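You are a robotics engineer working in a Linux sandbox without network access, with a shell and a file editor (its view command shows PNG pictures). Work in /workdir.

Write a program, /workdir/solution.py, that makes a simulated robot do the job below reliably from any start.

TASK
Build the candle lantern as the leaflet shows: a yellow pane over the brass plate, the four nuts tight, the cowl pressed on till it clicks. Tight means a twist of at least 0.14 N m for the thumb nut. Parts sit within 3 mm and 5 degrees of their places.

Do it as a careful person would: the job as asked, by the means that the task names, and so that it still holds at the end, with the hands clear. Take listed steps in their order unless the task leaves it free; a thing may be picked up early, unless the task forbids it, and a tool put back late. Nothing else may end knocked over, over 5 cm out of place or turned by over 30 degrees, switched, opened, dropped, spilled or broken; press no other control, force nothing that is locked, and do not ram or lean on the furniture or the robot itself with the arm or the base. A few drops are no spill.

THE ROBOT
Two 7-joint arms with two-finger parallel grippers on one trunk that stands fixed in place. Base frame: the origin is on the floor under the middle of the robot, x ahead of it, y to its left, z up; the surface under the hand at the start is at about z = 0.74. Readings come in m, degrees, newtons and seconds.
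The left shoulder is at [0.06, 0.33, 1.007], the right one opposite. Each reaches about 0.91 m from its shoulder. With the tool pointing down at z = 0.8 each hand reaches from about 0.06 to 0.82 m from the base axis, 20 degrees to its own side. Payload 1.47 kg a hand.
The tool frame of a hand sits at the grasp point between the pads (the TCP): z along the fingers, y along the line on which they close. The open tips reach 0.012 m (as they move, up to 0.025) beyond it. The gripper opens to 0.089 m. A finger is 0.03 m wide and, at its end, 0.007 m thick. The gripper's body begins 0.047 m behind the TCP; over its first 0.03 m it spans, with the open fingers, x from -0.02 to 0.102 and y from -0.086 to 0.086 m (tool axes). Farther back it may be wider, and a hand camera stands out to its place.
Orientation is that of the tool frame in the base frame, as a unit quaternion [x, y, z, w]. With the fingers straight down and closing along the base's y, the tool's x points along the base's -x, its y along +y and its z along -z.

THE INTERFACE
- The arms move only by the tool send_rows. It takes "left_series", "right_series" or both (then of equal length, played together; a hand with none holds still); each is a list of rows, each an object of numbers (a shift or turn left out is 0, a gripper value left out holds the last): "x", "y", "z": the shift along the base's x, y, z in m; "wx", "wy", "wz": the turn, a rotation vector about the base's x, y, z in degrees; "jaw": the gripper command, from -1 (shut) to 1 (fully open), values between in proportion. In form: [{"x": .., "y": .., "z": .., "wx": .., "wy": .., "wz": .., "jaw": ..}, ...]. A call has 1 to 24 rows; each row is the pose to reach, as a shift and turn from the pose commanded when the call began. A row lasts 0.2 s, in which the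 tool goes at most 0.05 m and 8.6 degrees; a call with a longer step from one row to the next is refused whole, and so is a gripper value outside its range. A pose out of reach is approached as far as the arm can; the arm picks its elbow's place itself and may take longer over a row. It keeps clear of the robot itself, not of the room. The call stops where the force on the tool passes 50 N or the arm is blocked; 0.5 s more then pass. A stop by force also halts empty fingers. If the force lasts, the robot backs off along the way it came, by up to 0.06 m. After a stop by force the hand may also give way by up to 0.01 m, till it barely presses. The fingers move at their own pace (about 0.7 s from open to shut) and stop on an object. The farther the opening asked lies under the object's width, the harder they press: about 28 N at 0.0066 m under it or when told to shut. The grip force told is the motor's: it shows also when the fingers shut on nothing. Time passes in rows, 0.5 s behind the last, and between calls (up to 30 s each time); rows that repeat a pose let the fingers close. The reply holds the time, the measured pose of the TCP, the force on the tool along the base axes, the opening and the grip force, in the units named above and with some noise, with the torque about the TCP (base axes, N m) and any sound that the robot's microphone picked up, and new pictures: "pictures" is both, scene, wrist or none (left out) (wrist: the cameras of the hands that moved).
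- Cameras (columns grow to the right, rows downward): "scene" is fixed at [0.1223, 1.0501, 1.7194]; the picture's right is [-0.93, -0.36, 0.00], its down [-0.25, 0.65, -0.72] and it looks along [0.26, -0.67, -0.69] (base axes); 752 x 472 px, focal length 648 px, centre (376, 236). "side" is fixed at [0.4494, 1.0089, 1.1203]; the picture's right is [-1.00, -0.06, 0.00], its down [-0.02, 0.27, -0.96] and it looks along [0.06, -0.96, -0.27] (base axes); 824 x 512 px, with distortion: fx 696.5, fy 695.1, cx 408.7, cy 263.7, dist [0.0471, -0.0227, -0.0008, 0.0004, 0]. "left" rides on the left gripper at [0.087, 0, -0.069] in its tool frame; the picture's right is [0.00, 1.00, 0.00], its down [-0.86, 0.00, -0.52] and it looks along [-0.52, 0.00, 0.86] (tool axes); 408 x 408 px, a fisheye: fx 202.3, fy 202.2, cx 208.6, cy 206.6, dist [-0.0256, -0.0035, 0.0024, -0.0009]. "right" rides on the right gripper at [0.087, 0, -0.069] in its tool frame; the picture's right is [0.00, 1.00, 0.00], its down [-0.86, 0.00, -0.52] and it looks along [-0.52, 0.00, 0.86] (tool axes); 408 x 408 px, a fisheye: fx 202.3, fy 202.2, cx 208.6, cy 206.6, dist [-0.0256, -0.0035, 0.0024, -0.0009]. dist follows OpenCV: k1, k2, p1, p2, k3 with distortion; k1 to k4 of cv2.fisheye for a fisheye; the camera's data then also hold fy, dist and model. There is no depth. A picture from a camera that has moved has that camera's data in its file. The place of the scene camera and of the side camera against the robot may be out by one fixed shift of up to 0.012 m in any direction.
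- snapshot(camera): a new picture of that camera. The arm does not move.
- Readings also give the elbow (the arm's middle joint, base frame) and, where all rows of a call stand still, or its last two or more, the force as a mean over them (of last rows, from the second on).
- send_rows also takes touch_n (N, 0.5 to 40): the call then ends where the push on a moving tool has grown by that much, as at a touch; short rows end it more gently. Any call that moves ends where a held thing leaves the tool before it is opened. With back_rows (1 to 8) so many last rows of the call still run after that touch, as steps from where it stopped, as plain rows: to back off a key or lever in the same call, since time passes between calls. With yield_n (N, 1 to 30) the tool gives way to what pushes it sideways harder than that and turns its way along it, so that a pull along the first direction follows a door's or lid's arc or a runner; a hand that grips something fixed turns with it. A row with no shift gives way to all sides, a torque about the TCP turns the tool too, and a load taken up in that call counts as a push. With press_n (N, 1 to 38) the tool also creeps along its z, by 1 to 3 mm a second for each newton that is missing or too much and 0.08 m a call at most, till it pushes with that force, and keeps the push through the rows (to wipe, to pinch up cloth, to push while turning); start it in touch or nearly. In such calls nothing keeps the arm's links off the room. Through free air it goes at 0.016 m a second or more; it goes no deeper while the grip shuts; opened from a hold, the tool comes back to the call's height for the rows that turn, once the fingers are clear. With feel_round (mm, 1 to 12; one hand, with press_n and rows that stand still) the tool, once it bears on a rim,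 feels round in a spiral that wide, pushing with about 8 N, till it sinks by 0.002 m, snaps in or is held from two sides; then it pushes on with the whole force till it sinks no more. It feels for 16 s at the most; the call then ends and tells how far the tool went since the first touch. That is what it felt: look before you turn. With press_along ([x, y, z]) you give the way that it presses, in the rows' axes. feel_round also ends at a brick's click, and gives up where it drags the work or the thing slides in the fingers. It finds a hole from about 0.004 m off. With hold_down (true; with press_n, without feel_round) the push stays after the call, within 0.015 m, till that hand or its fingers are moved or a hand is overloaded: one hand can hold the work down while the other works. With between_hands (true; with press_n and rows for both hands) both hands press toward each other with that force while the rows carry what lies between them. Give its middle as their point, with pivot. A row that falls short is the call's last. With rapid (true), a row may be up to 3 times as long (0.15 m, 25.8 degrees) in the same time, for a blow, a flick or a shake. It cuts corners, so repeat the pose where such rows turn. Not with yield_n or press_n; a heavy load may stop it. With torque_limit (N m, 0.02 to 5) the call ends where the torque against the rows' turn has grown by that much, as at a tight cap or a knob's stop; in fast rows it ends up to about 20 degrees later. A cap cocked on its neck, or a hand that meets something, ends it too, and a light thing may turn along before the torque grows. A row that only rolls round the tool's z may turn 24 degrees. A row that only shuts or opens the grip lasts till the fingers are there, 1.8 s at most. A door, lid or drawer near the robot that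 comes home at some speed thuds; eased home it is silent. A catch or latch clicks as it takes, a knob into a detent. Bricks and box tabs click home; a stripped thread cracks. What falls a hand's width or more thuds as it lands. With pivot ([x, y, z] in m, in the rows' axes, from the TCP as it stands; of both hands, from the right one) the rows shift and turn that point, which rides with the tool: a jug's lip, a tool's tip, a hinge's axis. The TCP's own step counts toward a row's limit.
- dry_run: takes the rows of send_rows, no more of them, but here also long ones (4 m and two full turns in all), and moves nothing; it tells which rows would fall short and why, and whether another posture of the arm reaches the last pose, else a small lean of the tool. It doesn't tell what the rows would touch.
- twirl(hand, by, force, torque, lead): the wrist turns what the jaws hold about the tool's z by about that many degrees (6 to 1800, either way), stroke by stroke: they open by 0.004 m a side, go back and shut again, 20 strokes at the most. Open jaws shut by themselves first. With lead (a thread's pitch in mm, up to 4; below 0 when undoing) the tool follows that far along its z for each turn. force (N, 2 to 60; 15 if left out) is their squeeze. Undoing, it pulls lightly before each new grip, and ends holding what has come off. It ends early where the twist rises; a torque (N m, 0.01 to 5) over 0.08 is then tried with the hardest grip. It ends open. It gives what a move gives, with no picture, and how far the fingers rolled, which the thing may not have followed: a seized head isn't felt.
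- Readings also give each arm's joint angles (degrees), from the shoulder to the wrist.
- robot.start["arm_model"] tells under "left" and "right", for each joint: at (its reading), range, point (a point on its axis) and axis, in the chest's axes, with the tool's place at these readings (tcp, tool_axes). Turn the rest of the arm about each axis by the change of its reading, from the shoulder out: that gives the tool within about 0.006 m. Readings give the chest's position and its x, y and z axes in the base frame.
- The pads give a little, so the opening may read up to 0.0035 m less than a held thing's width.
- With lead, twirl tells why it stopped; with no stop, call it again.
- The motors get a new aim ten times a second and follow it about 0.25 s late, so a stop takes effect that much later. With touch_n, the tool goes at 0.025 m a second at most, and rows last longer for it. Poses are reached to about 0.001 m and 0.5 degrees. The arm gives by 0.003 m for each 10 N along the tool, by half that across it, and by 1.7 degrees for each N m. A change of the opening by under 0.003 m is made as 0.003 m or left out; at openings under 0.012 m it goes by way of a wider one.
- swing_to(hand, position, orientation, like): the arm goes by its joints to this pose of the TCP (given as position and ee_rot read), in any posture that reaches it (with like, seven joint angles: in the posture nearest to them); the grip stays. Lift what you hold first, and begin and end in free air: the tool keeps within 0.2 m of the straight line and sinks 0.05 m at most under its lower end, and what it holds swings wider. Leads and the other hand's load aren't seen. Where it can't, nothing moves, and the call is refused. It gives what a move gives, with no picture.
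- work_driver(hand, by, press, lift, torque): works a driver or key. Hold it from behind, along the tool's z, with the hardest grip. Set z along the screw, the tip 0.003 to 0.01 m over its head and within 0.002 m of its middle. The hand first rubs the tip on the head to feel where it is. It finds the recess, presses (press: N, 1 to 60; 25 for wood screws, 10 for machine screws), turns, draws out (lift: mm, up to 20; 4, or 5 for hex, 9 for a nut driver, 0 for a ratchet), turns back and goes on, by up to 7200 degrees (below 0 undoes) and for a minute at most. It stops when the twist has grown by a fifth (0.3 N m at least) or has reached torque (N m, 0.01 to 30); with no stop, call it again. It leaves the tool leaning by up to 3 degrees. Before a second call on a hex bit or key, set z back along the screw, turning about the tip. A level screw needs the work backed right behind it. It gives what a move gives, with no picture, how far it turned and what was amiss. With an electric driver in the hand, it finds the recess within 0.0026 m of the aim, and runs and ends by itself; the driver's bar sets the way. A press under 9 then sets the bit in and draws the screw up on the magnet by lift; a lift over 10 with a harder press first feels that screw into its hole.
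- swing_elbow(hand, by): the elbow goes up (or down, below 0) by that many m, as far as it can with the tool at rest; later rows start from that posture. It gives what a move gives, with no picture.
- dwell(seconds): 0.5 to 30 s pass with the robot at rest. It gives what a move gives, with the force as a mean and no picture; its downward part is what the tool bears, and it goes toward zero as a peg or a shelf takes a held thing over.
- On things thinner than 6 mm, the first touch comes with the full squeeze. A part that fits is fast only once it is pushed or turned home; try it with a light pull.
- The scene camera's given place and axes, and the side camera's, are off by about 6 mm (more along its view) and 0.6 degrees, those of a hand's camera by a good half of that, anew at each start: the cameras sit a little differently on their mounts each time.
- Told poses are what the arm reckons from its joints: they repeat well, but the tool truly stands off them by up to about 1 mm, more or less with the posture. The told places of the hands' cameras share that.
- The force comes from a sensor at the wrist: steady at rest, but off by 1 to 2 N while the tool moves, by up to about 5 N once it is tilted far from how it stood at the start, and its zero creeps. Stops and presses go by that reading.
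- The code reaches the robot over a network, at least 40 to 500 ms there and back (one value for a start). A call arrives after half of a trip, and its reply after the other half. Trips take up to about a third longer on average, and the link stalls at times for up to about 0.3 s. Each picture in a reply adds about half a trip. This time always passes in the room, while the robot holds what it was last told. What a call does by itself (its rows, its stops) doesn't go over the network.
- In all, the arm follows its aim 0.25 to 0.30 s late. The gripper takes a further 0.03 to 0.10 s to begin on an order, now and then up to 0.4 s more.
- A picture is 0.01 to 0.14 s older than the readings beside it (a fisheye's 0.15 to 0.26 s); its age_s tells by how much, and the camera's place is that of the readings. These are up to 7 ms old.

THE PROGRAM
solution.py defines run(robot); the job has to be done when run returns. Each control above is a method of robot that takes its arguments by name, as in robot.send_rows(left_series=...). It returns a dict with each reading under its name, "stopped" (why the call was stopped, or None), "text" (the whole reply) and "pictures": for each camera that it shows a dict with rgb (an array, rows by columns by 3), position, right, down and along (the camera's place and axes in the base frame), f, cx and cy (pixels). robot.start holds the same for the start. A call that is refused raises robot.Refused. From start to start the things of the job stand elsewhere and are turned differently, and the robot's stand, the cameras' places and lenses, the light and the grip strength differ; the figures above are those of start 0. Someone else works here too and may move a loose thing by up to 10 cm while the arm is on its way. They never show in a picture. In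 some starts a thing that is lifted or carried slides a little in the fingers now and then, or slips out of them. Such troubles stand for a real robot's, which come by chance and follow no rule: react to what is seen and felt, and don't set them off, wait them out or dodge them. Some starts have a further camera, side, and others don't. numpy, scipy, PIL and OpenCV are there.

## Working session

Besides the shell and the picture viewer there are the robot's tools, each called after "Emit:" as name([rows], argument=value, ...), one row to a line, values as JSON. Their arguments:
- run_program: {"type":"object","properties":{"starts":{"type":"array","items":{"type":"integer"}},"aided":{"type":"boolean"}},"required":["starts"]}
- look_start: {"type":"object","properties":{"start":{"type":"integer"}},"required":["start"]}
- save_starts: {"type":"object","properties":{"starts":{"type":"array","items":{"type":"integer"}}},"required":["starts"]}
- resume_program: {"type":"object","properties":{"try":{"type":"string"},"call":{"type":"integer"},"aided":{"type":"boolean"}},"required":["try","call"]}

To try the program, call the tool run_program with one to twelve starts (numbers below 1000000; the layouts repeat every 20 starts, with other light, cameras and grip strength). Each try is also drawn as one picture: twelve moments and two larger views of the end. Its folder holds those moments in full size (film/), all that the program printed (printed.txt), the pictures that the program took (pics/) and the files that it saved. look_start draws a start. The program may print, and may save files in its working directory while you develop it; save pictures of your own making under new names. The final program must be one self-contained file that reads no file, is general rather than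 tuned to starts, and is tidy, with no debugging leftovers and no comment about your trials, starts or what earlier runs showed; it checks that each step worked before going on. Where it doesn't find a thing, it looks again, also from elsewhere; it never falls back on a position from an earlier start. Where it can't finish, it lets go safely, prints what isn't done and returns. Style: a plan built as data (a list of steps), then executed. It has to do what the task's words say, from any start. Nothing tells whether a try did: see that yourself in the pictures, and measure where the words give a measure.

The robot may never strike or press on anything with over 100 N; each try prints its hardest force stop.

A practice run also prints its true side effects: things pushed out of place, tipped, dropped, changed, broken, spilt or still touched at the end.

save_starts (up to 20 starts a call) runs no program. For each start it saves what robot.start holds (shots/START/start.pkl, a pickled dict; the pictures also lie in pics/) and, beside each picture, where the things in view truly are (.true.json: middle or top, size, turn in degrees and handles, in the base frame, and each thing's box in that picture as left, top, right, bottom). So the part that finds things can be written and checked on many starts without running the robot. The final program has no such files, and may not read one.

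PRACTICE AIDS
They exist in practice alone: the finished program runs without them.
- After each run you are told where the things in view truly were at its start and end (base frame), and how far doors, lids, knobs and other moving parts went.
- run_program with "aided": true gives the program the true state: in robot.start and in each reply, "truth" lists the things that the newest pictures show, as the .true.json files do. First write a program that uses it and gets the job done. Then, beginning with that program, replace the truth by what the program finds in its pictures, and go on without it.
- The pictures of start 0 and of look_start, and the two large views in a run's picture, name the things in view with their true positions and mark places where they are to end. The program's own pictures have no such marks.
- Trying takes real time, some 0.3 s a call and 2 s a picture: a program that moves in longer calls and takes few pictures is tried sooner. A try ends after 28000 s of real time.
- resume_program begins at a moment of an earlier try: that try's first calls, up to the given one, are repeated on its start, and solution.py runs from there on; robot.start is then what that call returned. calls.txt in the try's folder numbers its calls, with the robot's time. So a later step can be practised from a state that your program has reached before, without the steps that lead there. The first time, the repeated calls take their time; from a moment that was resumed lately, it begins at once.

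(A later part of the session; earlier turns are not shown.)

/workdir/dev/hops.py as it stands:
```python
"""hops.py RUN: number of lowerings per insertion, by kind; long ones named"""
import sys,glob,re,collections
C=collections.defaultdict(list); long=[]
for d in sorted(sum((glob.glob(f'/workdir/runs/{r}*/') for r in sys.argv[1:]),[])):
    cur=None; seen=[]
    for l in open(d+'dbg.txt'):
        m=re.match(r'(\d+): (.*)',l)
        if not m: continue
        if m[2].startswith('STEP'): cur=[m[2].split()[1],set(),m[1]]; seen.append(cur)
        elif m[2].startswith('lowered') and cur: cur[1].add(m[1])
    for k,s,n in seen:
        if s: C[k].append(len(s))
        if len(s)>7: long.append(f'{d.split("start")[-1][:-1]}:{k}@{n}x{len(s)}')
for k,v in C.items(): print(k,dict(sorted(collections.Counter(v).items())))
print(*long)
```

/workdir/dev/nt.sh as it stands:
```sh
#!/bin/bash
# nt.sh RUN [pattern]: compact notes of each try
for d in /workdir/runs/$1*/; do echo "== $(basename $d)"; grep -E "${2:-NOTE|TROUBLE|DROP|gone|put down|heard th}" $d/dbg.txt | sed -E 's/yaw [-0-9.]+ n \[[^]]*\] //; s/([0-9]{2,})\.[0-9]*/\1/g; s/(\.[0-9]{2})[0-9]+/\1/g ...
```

View /workdir/runs/029_start167/film.png

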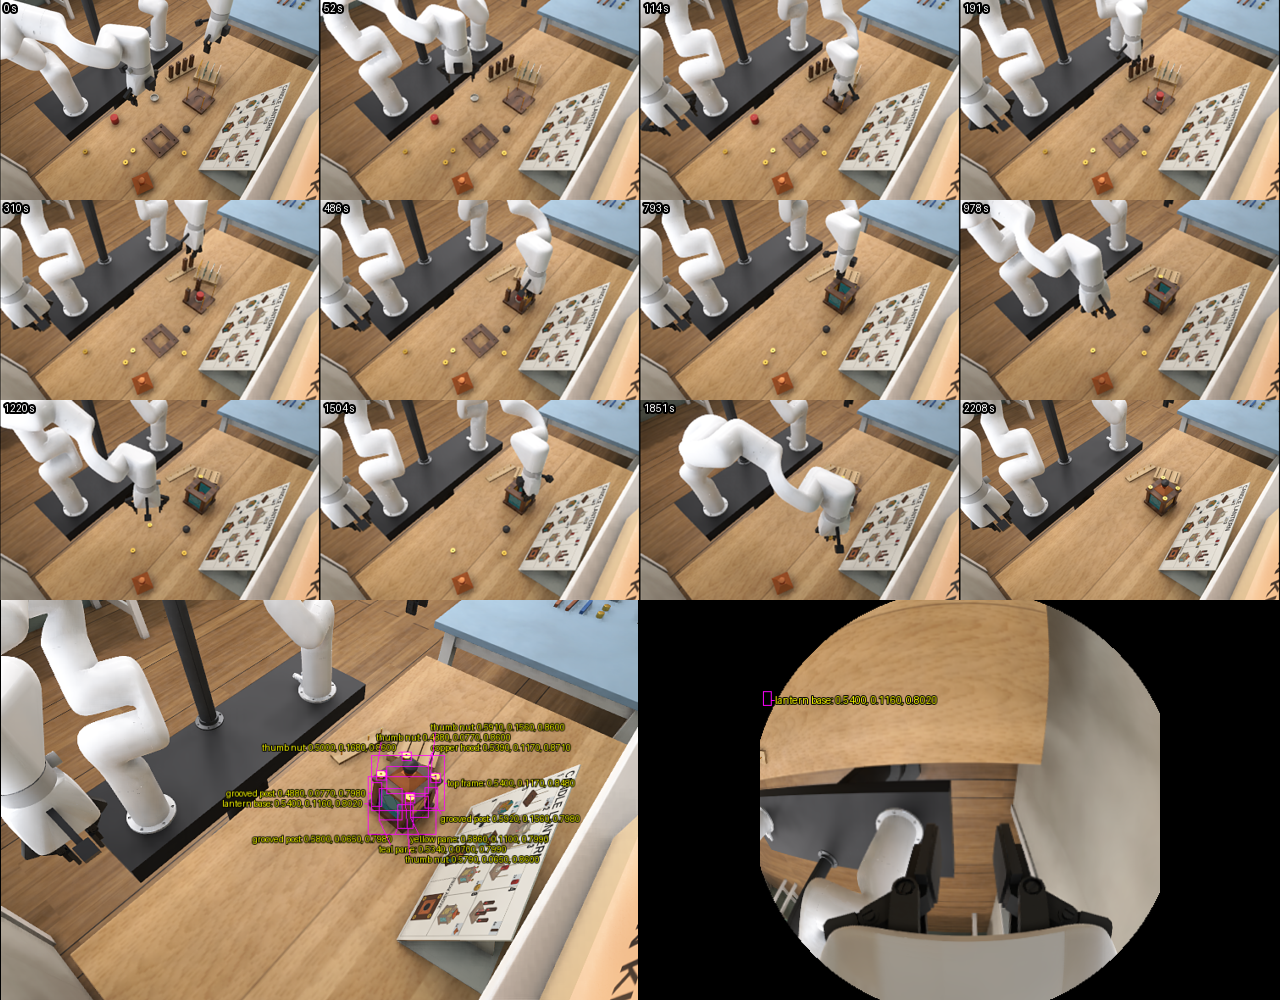

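```bash
cd /workdir; ls runs/029_start167; python dev/hops.py 029 | tail -20; W=160 bash dev/nt.sh 029_start167 2>&1 | head -60
```

```text
calls.txt
dbg.txt
film
film.png
log.pkl
pics
printed.txt
solution.py
states.pkl
dish {1: 12}
candle {1: 12}
post {1: 29, 2: 14, 3: 3, 4: 2}
yellow {1: 16, 2: 5, 5: 1, 7: 2}
teal {1: 21, 2: 2, 3: 1}
frame {1: 12}
nut {1: 45, 2: 3}
hood {1: 11, 2: 1}
cowl {1: 4, 2: 8}

== 029_start167
416: nut True 2160 1.23 -0.87 -0.15|427: DROP nut 0 0.48 -0.37 0.79|427: TROUBLE Lost the nut slipped out of the fingers |437: hunt nut 477 -376 750 0.83/150 tilt 90 0.76 0.44 |447: hunt nut 477 -376 750 0.86/244 tilt 90 0.82 0.47 |447: retrieve nut 477 -376 750 0.86/244 3.78 right odd 90 0|471: over nut 0.32 0.8 -1.7 -0.1 False|478: thud|478: DROP nut 0 0.43 -0.08 1.|478: TROUBLE Lost the nut slipped out of the fingers |488: hunt nut 434 -236 754 0.84/145 tilt 180 0.78 0.79 |501: hunt nut 434 -235 754 0.88/226 tilt 180 0.82 0.82 |501: retrieve nut 434 -235 754 0.88/226 3.33 right odd 0 0|506: TROUBLE Lost the nut is not where it was |519: hunt nut 435 -235 754 0.89/141 tilt 180 0.82 0.87 |530: hunt nut 435 -235 754 0.89/215 tilt 180 0.83 0.85 |530: retrieve nut 435 -235 754 0.89/215 3.34 right odd 0 0|541: thud|541: DROP nut 0 0.43 -0.14 0.97|541: TROUBLE Lost the nut slipped out of the fingers |552: hunt nut 432 -160 754 0.85/142 tilt 180 0.78 0.86 |563: hunt nut 432 -159 754 0.88/210 tilt 180 0.81 0.86 |563: retrieve nut 432 -159 754 0.88/210 3.33 right odd 0 0|581: over nut -0.56 -0.5 -3.1 -0.3 False|590: put down, short 0.15|690: nut True 2020 -0.93 -0.66 -0.2|785: nut True 2040 -1.16 -7.23 -4.09|797: DROP nut 0 0.64 -0.17 0.9|797: TROUBLE Lost the nut slipped out of the fingers |809: hunt nut 652 -160 740 0.88/192 tilt 0 0.79 0.95 |820: hunt nut 652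 -160 740 0.91/286 tilt 0 0.83 0.94 |833: put down, short -0.01|937: nut True 2060 0.61 -0.16 -1.65|
```

```bash
cd /workdir; python dev/final.py; wc solution.py; sed -n 1,520p solution.py
```

```text
2168 lines 111271 bytes; longest 144 over140 3 over120 57
  2168  13517 111271 solution.py
"""Build the candle lantern.

The hand cameras find the parts by fitting their shapes to the pictures. The leaflet's steps are a list (make_plan),
which run works through. Each step is checked by sight, touch or sound; after a trouble the robot frees its hands,
looks for what has moved or fallen, stands it up and tries the step again.
"""
import contextlib
import functools
import itertools
import math
from dataclasses import dataclass

import cv2
import numpy as np
from scipy import ndimage
from scipy.spatial.transform import Rotation


# ---------------------------------------------------------------------------
# Poses: 4 x 4 matrices, lengths in metres, angles in degrees
# ---------------------------------------------------------------------------

MM = 0.001
UP = np.array([0.0, 0.0, 1.0])
FLIP = np.diag([-1.0, 1.0, -1.0, 1.0])


def pose(x=0.0, y=0.0, z=0.0, yaw=0.0):
    c, s = math.cos(math.radians(yaw)), math.sin(math.radians(yaw))
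    return np.array([[c, -s, 0, x], [s, c, 0, y], [0, 0, 1, z], [0, 0, 0, 1.0]])


def downward(x, y, z, yaw):
    """A tool pose with the fingers straight down; at yaw 0 the camera is on the robot's side."""
    return pose(x, y, z, yaw) @ FLIP


def compose(rotation, position):
    matrix = np.eye(4)
    matrix[:3, :3], matrix[:3, 3] = rotation, position
    return matrix


def turn(vector):
    """The pose that only turns, by a rotation vector in degrees."""
    return compose(Rotation.from_rotvec(vector, degrees=True).as_matrix(), 0.0)


def inverse(matrix):
    return np.linalg.inv(matrix)


def apply(matrix, points):
    return np.asarray(points) @ matrix[:3, :3].T + matrix[:3, 3]


def shifted(matrix, x=0.0, y=0.0, z=0.0):
    return pose(x, y, z) @ matrix


def at_height(matrix, z):
    return shifted(matrix, z=z - matrix[2, 3])


def yaw_of(matrix):
    return math.degrees(math.atan2(-matrix[0, 1], matrix[1, 1]))


def tilt_of(matrix):
    return math.degrees(math.acos(min(1.0, max(-1.0, matrix[2, 2]))))


def lean_of(tool):
    return 180.0 - tilt_of(tool)


def unleaned(tool):
    return downward(*tool[:3, 3], yaw_of(tool))


def drawn_back(tool, distance):
    return tool @ pose(z=-distance)


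def wrap(angle, period=360.0):
    return (angle + period / 2) % period - period / 2


def difference(goal, start):
    """Shift and rotation vector (degrees), in base axes, that lead from start to goal."""
    rotation = Rotation.from_matrix(goal[:3, :3] @ start[:3, :3].T)
    return goal[:3, 3] - start[:3, 3], rotation.as_rotvec(degrees=True)


def nudged(matrix, step):
    """The pose after a step (shift, rotation vector in radians) along its own axes."""
    return matrix @ compose(Rotation.from_rotvec(step[3:]).as_matrix(), step[:3])


def offset_from(reference, matrix):
    """The inverse of nudged."""
    local = inverse(reference) @ matrix
    return np.r_[local[:3, 3], Rotation.from_matrix(local[:3, :3]).as_rotvec()]


def unit(vectors):
    return vectors / np.maximum(np.linalg.norm(vectors, axis=-1, keepdims=True), 1e-12)


def apart(a, b):
    """The distance between two poses, seen from above."""
    return float(np.linalg.norm(a[:2, 3] - b[:2, 3]))


# ---------------------------------------------------------------------------
# Shapes: convex solids (for hiding and clearance) and the edges that a camera sees
# ---------------------------------------------------------------------------

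TABLE, WOOD, BRASS, TIN, WAX, COPPER, BLACK, YELLOW, TEAL, HOLE, PALE, THREAD, GREY, PAPER, ROBOT = range(15)


def rectangle(half_x, half_y, x=0.0, y=0.0):
    return np.array([[x + half_x, y + half_y], [x - half_x, y + half_y],
                     [x - half_x, y - half_y], [x + half_x, y - half_y]])


def polygon(radius, x=0.0, y=0.0, sides=20):
    angles = np.arange(sides) * 2 * np.pi / sides
    return np.c_[x + radius * np.cos(angles), y + radius * np.sin(angles)]


class Shape:
    """A rigid thing in its own frame, whose origin is the middle of its foot."""

    def __init__(self):
        self.solids, self.lines, self.rings, self.drums = [], [], [], []

    def solid(self, material, low, z0, z1, high=None, smooth=False):
        """A convex solid between the outline low at z0 and the outline high at z1."""
        a = np.c_[low, np.full(len(low), z0)]
        b = np.c_[low if high is None else high, np.full(len(low), z1)]
        sides = unit(np.cross(np.roll(a, -1, 0) - a, b - a))
        normals = np.vstack([UP, -UP, sides])
        offsets = np.r_[z1, -z0, (sides * a).sum(1)]
        faces = np.round((normals + 1) * 2) @ [1, 5, 25]
        if smooth:
            faces[2:] = 125
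        corners = np.vstack([a, b])
        middle = corners.mean(0)
        radius = np.linalg.norm(corners - middle, axis=1).max()
        self.solids.append((material, normals, offsets, faces, middle, radius, corners))
        return self

    def outline(self, points, z):
        loop = np.c_[points, np.full(len(points), z)]
        self.lines += list(zip(loop, np.roll(loop, -1, 0)))
        return self

    def cage(self, low, z0, z1, high=None):
        high = low if high is None else high
        self.lines += [(np.r_[a, z0], np.r_[b, z1]) for a, b in zip(low, high)]
        return self.outline(low, z0).outline(high, z1)

    def block(self, material, low, z0, z1, high=None):
        return self.solid(material, low, z0, z1, high).cage(low, z0, z1, high)

    def ring(self, radius, z, x=0.0, y=0.0):
        self.rings.append((x, y, z, radius))
        return self

    def drum(self, material, radius, z0, z1, x=0.0, y=0.0, rims=True):
        self.solid(material, polygon(radius, x, y, 24 if radius > 5 * MM else 10), z0, z1, smooth=True)
        self.drums.append((x, y, z0, z1, radius))
        return self.ring(radius, z0, x, y).ring(radius, z1, x, y) if rims else self

    def add(self, other, place):
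        """Take in another shape, which stands upright at place."""
        rotation, shift = place[:3, :3], place[:3, 3]
        for material, normals, offsets, faces, middle, radius, corners in other.solids:
            normals = normals @ rotation.T
            self.solids.append((material, normals, offsets + normals @ shift, faces,
                                apply(place, middle), radius, apply(place, corners)))
        self.lines += [(apply(place, a), apply(place, b)) for a, b in other.lines]
        self.rings += [(*apply(place, ring[:3]), ring[3]) for ring in other.rings]
        self.drums += [(*apply(place, (x, y, z0)), z1 + shift[2], radius) for x, y, z0, z1, radius in other.drums]
        return self

    def distance(self, points):
        """Roughly how far points are outside the shape."""
        return np.min([(points @ normals.T - offsets).max(1) for _, normals, offsets, *_ in self.solids], 0)

    def corners(self):
        return np.vstack([solid[6] for solid in self.solids])

    def surface(self):
        """Points strewn evenly over the outside, and the normals there."""
        corners, skin = self.corners(), 0.5 * MM
        points = np.random.default_rng(0).uniform(corners.min(0) - skin, corners.max(0) + skin, (40000, 3))
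        points = points[np.abs(self.distance(points) - skin / 2) < skin / 2][:360]
        slopes = [self.distance(points + 1e-6 * axis) - self.distance(points) for axis in np.eye(3)]
        return points, unit(np.transpose(slopes))

    def edge_points(self, eye, step):
        """Points along all edges for a camera at eye, their directions, and the edge that each is on."""
        lines = list(self.lines)
        for x, y, z0, z1, radius in self.drums:
            distance = math.hypot(eye[0] - x, eye[1] - y)
            if distance > 1.2 * radius:
                for sign in (1, -1):
                    angle = math.atan2(eye[1] - y, eye[0] - x) + sign * math.acos(radius / distance)
                    foot = [x + radius * math.cos(angle), y + radius * math.sin(angle)]
                    lines.append((np.r_[foot, z0], np.r_[foot, z1]))
        points, directions = [], []
        for a, b in lines:
            count = max(1, round(math.dist(a, b) / step))
            points.append(a + np.outer((np.arange(count) + 0.5) / count, b - a))
            directions.append(np.tile(unit(b - a), (count, 1)))
        for x, y, z, radius in self.rings:
            count = 6 * max(2, round(radius / step))
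            for spokes in np.split(np.c_[polygon(1.0, sides=count), np.zeros(count)], 6):
                points.append([x, y, z] + radius * spokes)
                directions.append(np.cross(UP, spokes))
        labels = np.repeat(np.arange(len(points)), [len(edge) for edge in points])
        return np.vstack(points), np.vstack(directions), labels


def cast(scene, eye, rays):
    """Distance, material and face of what each ray meets first; scene lists (shape, pose)."""
    depth = np.full(len(rays), np.inf)
    material = np.full(len(rays), TABLE)
    face = np.zeros(len(rays))
    for shape, place in scene:
        origin, local = apply(inverse(place), eye), rays @ place[:3, :3]
        for kind, normals, offsets, faces, middle, radius, _ in shape.solids:
            to_middle = middle - origin
            along = local @ to_middle
            near = np.flatnonzero((to_middle @ to_middle - along ** 2 < radius ** 2) & (along > -radius))
            if not len(near):
                continue
            slope = local[near] @ normals.T
            slope[np.abs(slope) < 1e-9] = 1e-9
            reach = (offsets - normals @ origin) / slope
            entries = np.where(slope < 0, reach, -np.inf)
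            entry = entries.max(1)
            hit = (entry < np.where(slope > 0, reach, np.inf).min(1)) & (entry > 0) & (entry < depth[near])
            index = near[hit]
            depth[index], material[index], face[index] = entry[hit], kind, faces[entries[hit].argmax(1)]
    return depth, material, face


# ---------------------------------------------------------------------------
# The kit and the gripper
# ---------------------------------------------------------------------------

TABLE_HEIGHT = 0.74
HALF, PLATE_TOP, ROD, ROD_TOP = 62 * MM, 16 * MM, 46 * MM, 123 * MM
POST_LENGTH, PANE_HEIGHT, FRAME_THICKNESS = 90 * MM, 86 * MM, 10 * MM
CORNERS = [(ROD, ROD), (-ROD, ROD), (-ROD, -ROD), (ROD, -ROD)]
FILM = 0.05 * MM


def square(half, x=0.0, y=0.0):
    return rectangle(half, half, x, y)


def base_shape():
    shape = Shape().block(WOOD, square(HALF), 0, PLATE_TOP)
    for x, y in CORNERS:
        shape.drum(BRASS, 2.05 * MM, PLATE_TOP, 111 * MM, x, y, rims=False)
        shape.drum(THREAD, 2.45 * MM, 111 * MM, ROD_TOP - MM, x, y)
    return shape


def post_shape():
    """The grooves are in the faces towards +x and +y."""
    h, w, d = 10 * MM, 2.22 * MM, 6 * MM
    shape = Shape()
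    for x0, x1, y0, y1 in [(-h, d, -h, d), (d, h, -h, -w), (d, h, w, h), (-h, -w, d, h), (w, d, d, h)]:
        shape.solid(WOOD, rectangle((x1 - x0) / 2, (y1 - y0) / 2, (x0 + x1) / 2, (y0 + y1) / 2), 0, POST_LENGTH)
    section = [(h, h), (w, h), (w, d), (-w, d), (-w, h), (-h, h), (-h, -h), (h, -h), (h, -w), (d, -w), (d, w), (h, w)]
    shape.cage(np.array(section), 0, POST_LENGTH)
    return shape.solid(HOLE, polygon(3.1 * MM), -FILM, POST_LENGTH + FILM).ring(3.1 * MM, POST_LENGTH)


def pane_shape(colour):
    chamfer = 3 * MM
    wide, narrow = rectangle(39.4 * MM, 1.4 * MM), rectangle(39.4 * MM - chamfer, 1.4 * MM)
    shape = Shape().block(colour, narrow, 0, chamfer, wide).block(colour, wide, PANE_HEIGHT - chamfer, PANE_HEIGHT, narrow)
    shape.lines += [(np.r_[corner, chamfer], np.r_[corner, PANE_HEIGHT - chamfer]) for corner in wide]
    return shape.solid(colour, wide, chamfer, PANE_HEIGHT - chamfer)


def frame_shape():
    window, shape = 32 * MM, Shape()
    for middle in ((HALF + window) / 2, -(HALF + window) / 2):
        shape.solid(WOOD, rectangle((HALF - window) / 2, HALF, middle, 0), 0, FRAME_THICKNESS)
        shape.solid(WOOD, rectangle(window, (HALF - window) / 2, 0, middle), 0, FRAME_THICKNESS)
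    for x, y in CORNERS:
        hole = square(3.35 * MM, x, y)
        shape.solid(HOLE, hole, 0, FRAME_THICKNESS + FILM).outline(hole, FRAME_THICKNESS)
    return shape.cage(square(HALF), 0, FRAME_THICKNESS).cage(square(window), 0, FRAME_THICKNESS)


def nut_shape():
    shape = Shape().drum(BRASS, 7 * MM, 0, 4 * MM).drum(BRASS, 11 * MM, 4 * MM, 14 * MM)
    return shape.solid(HOLE, polygon(2.5 * MM), -FILM, 14 * MM + FILM).ring(2.5 * MM, 14 * MM)


def hood_shape():
    shape = Shape().block(COPPER, square(30.5 * MM), 0, 6 * MM).block(COPPER, square(35 * MM), 6 * MM, 8.3 * MM)
    shape.block(COPPER, square(35 * MM), 8.3 * MM, 30 * MM, square(13 * MM))
    return shape.drum(COPPER, 11.8 * MM, 30 * MM, 49.3 * MM)


def cowl_shape():
    shape = Shape().drum(BLACK, 15 * MM, 0, 8.3 * MM).drum(BLACK, 17.7 * MM, 8.3 * MM, 18 * MM)
    return shape.solid(BLACK, polygon(17.7 * MM), 18 * MM, 24 * MM, polygon(3 * MM), smooth=True)


def dish_shape():
    shape = Shape().drum(TIN, 23 * MM, 0.7 * MM, 16 * MM)
    return shape.solid(GREY, polygon(20 * MM, sides=32), 3 * MM, 16 * MM + FILM).ring(20 * MM, 16 * MM)


def candle_shape():
    return Shape().drum(WAX, 18.6 * MM, 2.4 * MM, 44.5 * MM)


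def post_rack_shape():
    shape = Shape().block(PALE, rectangle(102 * MM, 18.5 * MM), 0, 10 * MM)
    for x in (-75, -25, 25, 75):
        shape.drum(BRASS, 2 * MM, 10 * MM, 30 * MM, x * MM)
    return shape


def tip_reach(gap):
    """How far the fingertips stand beyond the TCP at this opening."""
    return float(np.interp(gap, [0, 0.022, 0.036, 0.049, 0.067, 0.078, 0.089],
                           [0.0247, 0.0253, 0.0246, 0.023, 0.0194, 0.0163, 0.0125]))


@functools.lru_cache(64)
def gripper_shape(gap):
    """The fingers with their links, the body and the camera, in the tool frame."""
    tip = tip_reach(gap)
    shape = Shape()
    for side in (1, -1):
        def slab(half_x, inner, outer):
            return rectangle(half_x, (outer - inner) / 2, 0, side * ((gap + inner + outer) / 2))

        shape.solid(ROBOT, slab(0.016, 0.0, 0.0075), tip - 0.04, tip)
        shape.solid(ROBOT, slab(0.016, 0.003, 0.012), tip - 0.05, tip - 0.009)
        shape.solid(ROBOT, slab(0.02, 0.004, 0.052 - 0.12 * gap), -0.08, -0.035)
        shape.solid(ROBOT, slab(0.02, 0.004, 0.05), -0.04, tip - 0.038, slab(0.018, 0.004, 0.02))
    shape.solid(ROBOT, rectangle(0.04, 0.05), -0.075, -0.045, rectangle(0.022, 0.05))
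    shape.solid(ROBOT, rectangle(0.04, 0.05), -0.25, -0.075)
    shape.solid(ROBOT, rectangle(0.02, 0.018, 0.086), -0.25, -0.05)
    return shape.solid(ROBOT, rectangle(0.068, 0.03, 0.008), -0.25, -0.09)


def leaflet_shape():
    """The leaflet and the room behind it; its lower edge runs along y, and it leans back towards +x."""
    return Shape().block(PAPER, rectangle(0.12, 0.205, 0.12), 0, 0.26, rectangle(0.05, 0.205, 0.19))


@dataclass(eq=False)
class Grip:
    """A pose of the tool in the frame of a part."""
    place: np.ndarray
    width: float            # between the pads
    room: float = 16 * MM   # how much wider the fingers open to pass the part
    doubt: float = 0.0      # counts against it when a grip is chosen


def can_stand(tool, width):
    """Whether a part can be stood on the table by a tool that has this pose in the part's frame."""
    return lean_of(tool) < MOST_LEAN and apply(tool, gripper_shape(width).corners())[:, 2].min() > -5 * MM


ROUND, SIDES = tuple(range(0, 360, 15)), (0, 90, 180, 270)
MOST_LEAN = 46.0
SIDEWAYS = turn([0, -90, 0])


def grips_round(tips, width, headings, *more):
    """The grips whose fingertips have the pose tips, turned about the part's axis."""
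    return [Grip(pose(yaw=heading) @ drawn_back(tips, tip_reach(width)), width, *more) for heading in headings]


def side_grips(width, waist, digs, headings=ROUND, room=12 * MM):
    """Grips that leave the part free above its waist; the fingertips pass its axis by one of digs, best by the first."""
    return [grip for rank, dig in enumerate(digs) for grip in
            grips_round(pose(-dig * MM, 0, waist * MM - 15 * MM) @ SIDEWAYS @ pose(yaw=180), width * MM, headings, room, 3.0 + 3 * rank)]


def foot_grips(width, waist, headings=ROUND):
    return grips_round(pose(z=waist * MM), width * MM, headings, 16 * MM, 3.0)


@dataclass(eq=False)
class Kind:
    """A sort of part: how it is recognised, and how it is gripped."""
    name: str
    shape: Shape
    colour: int
    level: float            # the height at which its section tells it best
    period: float           # the turn about the upright after which it is the same again; 0 if it is round
    count: int = 1
    width: float = 0.0      # between the pads
    tips: float = 0.0       # the fingertips' height above its foot
    headings: tuple = ROUND
    offsets: tuple = (0.0,)
    stand: float = 0.0      # the height of its foot in its rack
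    waist: float = 0.0      # the height that parts the fingers of two hands when one gives it to the other
    odd_grips: list = ()    # for when it lies on its side or upside down
    flip_axis: tuple = ()   # half a turn about this axis leaves it the same
    parallax: float = 0.0   # what the camera's slanted view puts its aim out by, along the tool's x

    def __post_init__(self):
        self.height = self.shape.corners()[:, 2].max()
        self.centre = UP * self.height / 2
        self.flips = [np.eye(4)]
        if self.flip_axis:
            self.flips.append(pose(*self.centre) @ turn(180 * unit(np.array(self.flip_axis))) @ pose(*-self.centre))

    def grips(self, lean=0.0, above=0.0):
        """Its grips from above, with the fingertips no lower than above."""
        tips = max(above, self.tips) + 0.015 * abs(math.sin(math.radians(lean)))
        return [grip for offset in self.offsets
                for grip in grips_round(downward(0, offset, tips, 0) @ turn([0, lean, 0]), self.width, self.headings)]

    def pinches(self):
        """Grips from every direction on any two of its sides, for where there is no room for the others."""
        grips, points, room = [], self.shape.edge_points(self.centre, MM)[0], 8 * MM
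        for heading, angle in itertools.product(SIDES if self.period else ROUND[::2], ROUND):
            frame = pose(yaw=heading) @ turn([0, angle, 0])
            local = apply(inverse(frame), points)
            width = round(np.ptp(local[:, 1]), 4)
            x, _, z = local[np.abs(local[:, 1]) > width / 2 - 0.2 * MM].T       # what the pads can touch
            offsets = np.linspace(x.min() - 2 * MM, x.max() + 2 * MM, 3 + int(np.ptp(x) / 0.03))
            for offset, dig in itertools.product(offsets, (20, 13, 7)):
                padded = np.abs(x - offset) < 14 * MM
                place = frame @ pose(offset, 0, z[padded].min(initial=1.0) + dig * MM - tip_reach(width))
                if padded.any() and width < 0.08 and gripper_shape(width + room).distance(apply(inverse(place), points[::4])).min() > MM:
                    grips.append(Grip(place, width, room, 17 - dig / 4 + 2 * (offset in offsets[[0, -1]]) - 4 * can_stand(place, width)))
        return sorted(grips, key=lambda grip: grip.doubt)


DIAGONAL = ROD * math.sqrt(2)
PANE = dict(level=72 * MM, period=180, count=2, width=3 * MM, tips=50 * MM, headings=(0, 180), stand=8 * MM,
            waist=48 * MM, flip_axis=(0, 1, 0),
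            odd_grips=[*side_grips(78.8, 48, (7, 2.8), (90, 270), 7 * MM), *side_grips(78.8, 28, (7, 2.8), (90, 270), 7 * MM),
                       *side_grips(3, 46, (-15, -28), (0, 180))])
BASE = Kind("base", base_shape(), WOOD, 10 * MM, 90, 1, 4.5 * MM, 85 * MM, (45, 135, 225, 315), (DIAGONAL, -DIAGONAL))
DISH = Kind("dish", dish_shape(), GREY, 13 * MM, 0, 1, 46 * MM, 6 * MM,
            waist=7.5 * MM, odd_grips=side_grips(46, 7.5, (10,)) + foot_grips(46, 7.5))
CANDLE = Kind("candle", candle_shape(), WAX, 30 * MM, 0, 1, 38 * MM, 17 * MM,
              waist=21 * MM, odd_grips=side_grips(38, 21, (12, 5)) + foot_grips(38, 21))
POST = Kind("post", post_shape(), WOOD, 70 * MM, 360, 4, 20 * MM, 52 * MM, SIDES, stand=10 * MM, waist=48 * MM, flip_axis=(1, 1, 0),
            odd_grips=side_grips(20, 48, (7, 0), SIDES) + side_grips(20, 22, (7, 0), SIDES))
YELLOW_PANE = Kind("yellow pane", pane_shape(YELLOW), YELLOW, **PANE)
TEAL_PANE = Kind("teal pane", pane_shape(TEAL), TEAL, **PANE)
FRAME = Kind("frame", frame_shape(), WOOD, 7 * MM, 90, 1, 30 * MM, 1.5 * MM, SIDES, (47 * MM, -47 * MM), flip_axis=(1, 1, 0),
             odd_grips=grips_round(pose(36 * MM, 0, 5 * MM) @ SIDEWAYS @ pose(yaw=90), 10 * MM, SIDES, 16 * MM, 3.0))
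NUT = Kind("nut", nut_shape(), BRASS, 10 * MM, 0, 4, 22 * MM, 3.5 * MM,
           waist=8.5 * MM, odd_grips=side_grips(22, 8.5, (7,)) + foot_grips(22, 8.5), parallax=0.8 * MM)
HOOD = Kind("hood", hood_shape(), COPPER, 8 * MM, 90, 1, 24 * MM, 33 * MM,
            waist=18 * MM, odd_grips=side_grips(70, 18, (0, -15), SIDES) + foot_grips(70, 18, SIDES))
COWL = Kind("cowl", cowl_shape(), BLACK, 13 * MM, 0, 1, 36 * MM, 5 * MM,
            waist=12 * MM, odd_grips=side_grips(36, 12, (7, 3)) + foot_grips(36, 12), parallax=-0.5 * MM)
LEAFLET = Kind("leaflet", leaflet_shape(), PAPER, 3 * MM, 180)
POST_RACK = Kind("post rack", post_rack_shape(), PALE, 0, 180)
PANE_RACK = Kind("pane rack", Shape().block(PALE, rectangle(44.5 * MM, 68 * MM), 0, 20 * MM), PALE, 0, 180)
PANES, RACKS = (YELLOW_PANE, TEAL_PANE), (POST_RACK, PANE_RACK)


# ---------------------------------------------------------------------------
# Pictures of the hand cameras, and fitting shapes to their edges
# ---------------------------------------------------------------------------

COLOURS = np.array([[205, 165, 115], [100, 68, 50], [165, 125, 30], [205, 200, 190], [185, 45, 40],
                    [190, 100, 55], [50, 52, 55], [200, 150, 22], [45, 115, 120], [35, 22, 12],
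                    [185, 160, 110], [205, 175, 70], [150, 146, 140], [225, 222, 215], [40, 38, 36]], float)
TONES = {   # the ranges of hue, saturation and brightness that a material shows
    TABLE: ((27, 38), (0.28, 0.56), (0.42, 1.1)), WOOD: ((10, 28.5), (0.18, 0.85), (0.1, 0.6)),
    BRASS: ((35.5, 66), (0.5, 1.1), (0.35, 2)), YELLOW: ((33, 50), (0.56, 1.1), (0.35, 2)),
    COPPER: ((14, 27), (0.58, 1.1), (0.46, 2)), WAX: ((-15, 13), (0.48, 1.1), (0.25, 2)),
    TEAL: ((55, 200), (0.09, 1.1), (0.2, 0.8)), GREY: ((-90, 270), (-1, 0.27), (0.33, 2)),
    BLACK: ((-90, 270), (-1, 0.36), (-1, 0.36)), PAPER: ((-90, 270), (-1, 0.2), (0.55, 2))}
GLARES = {BRASS: [((45, 80), (0.22, 1.1), (0.85, 2))]}      # and those where it mirrors a lamp
TONE_BLUR = (3.0, 0.06, 0.06)
TABLE_AREA = ((0.2, -0.52), (0.82, 0.62))
FIELD_OF_VIEW = 63.0
POINT_NOISE, EDGE_NOISE = 0.35, 0.2     # pixels: of each point, and shared by the points of one edge


class Unknown:
    """A pose to be estimated, with what is known about it beforehand."""

    def __init__(self, value, shift, angle):
        self.value = value.copy()
        self.expect(shift, angle)

    def expect(self, shift, angle, axes=np.eye(4)):
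        """Take the present value as the prior, with spreads (m, degrees) along axes given in its own frame."""
        spread = np.r_[np.broadcast_to(shift, 3), np.radians(np.broadcast_to(angle, 3))]
        axes = np.kron(np.eye(2), axes[:3, :3])
        self.prior, self.weight = self.value.copy(), axes @ np.diag(spread ** -2.0) @ axes.T


class Body(Unknown):
    """A shape that rests in the base frame or, if held, in the tool frame."""

    def __init__(self, shape, value, shift, angle, held=False):
        super().__init__(value, shift, angle)
        self.shape, self.held = shape, held
        self.support = 0.0      # the share of its edges that the last fit found in the pictures
```

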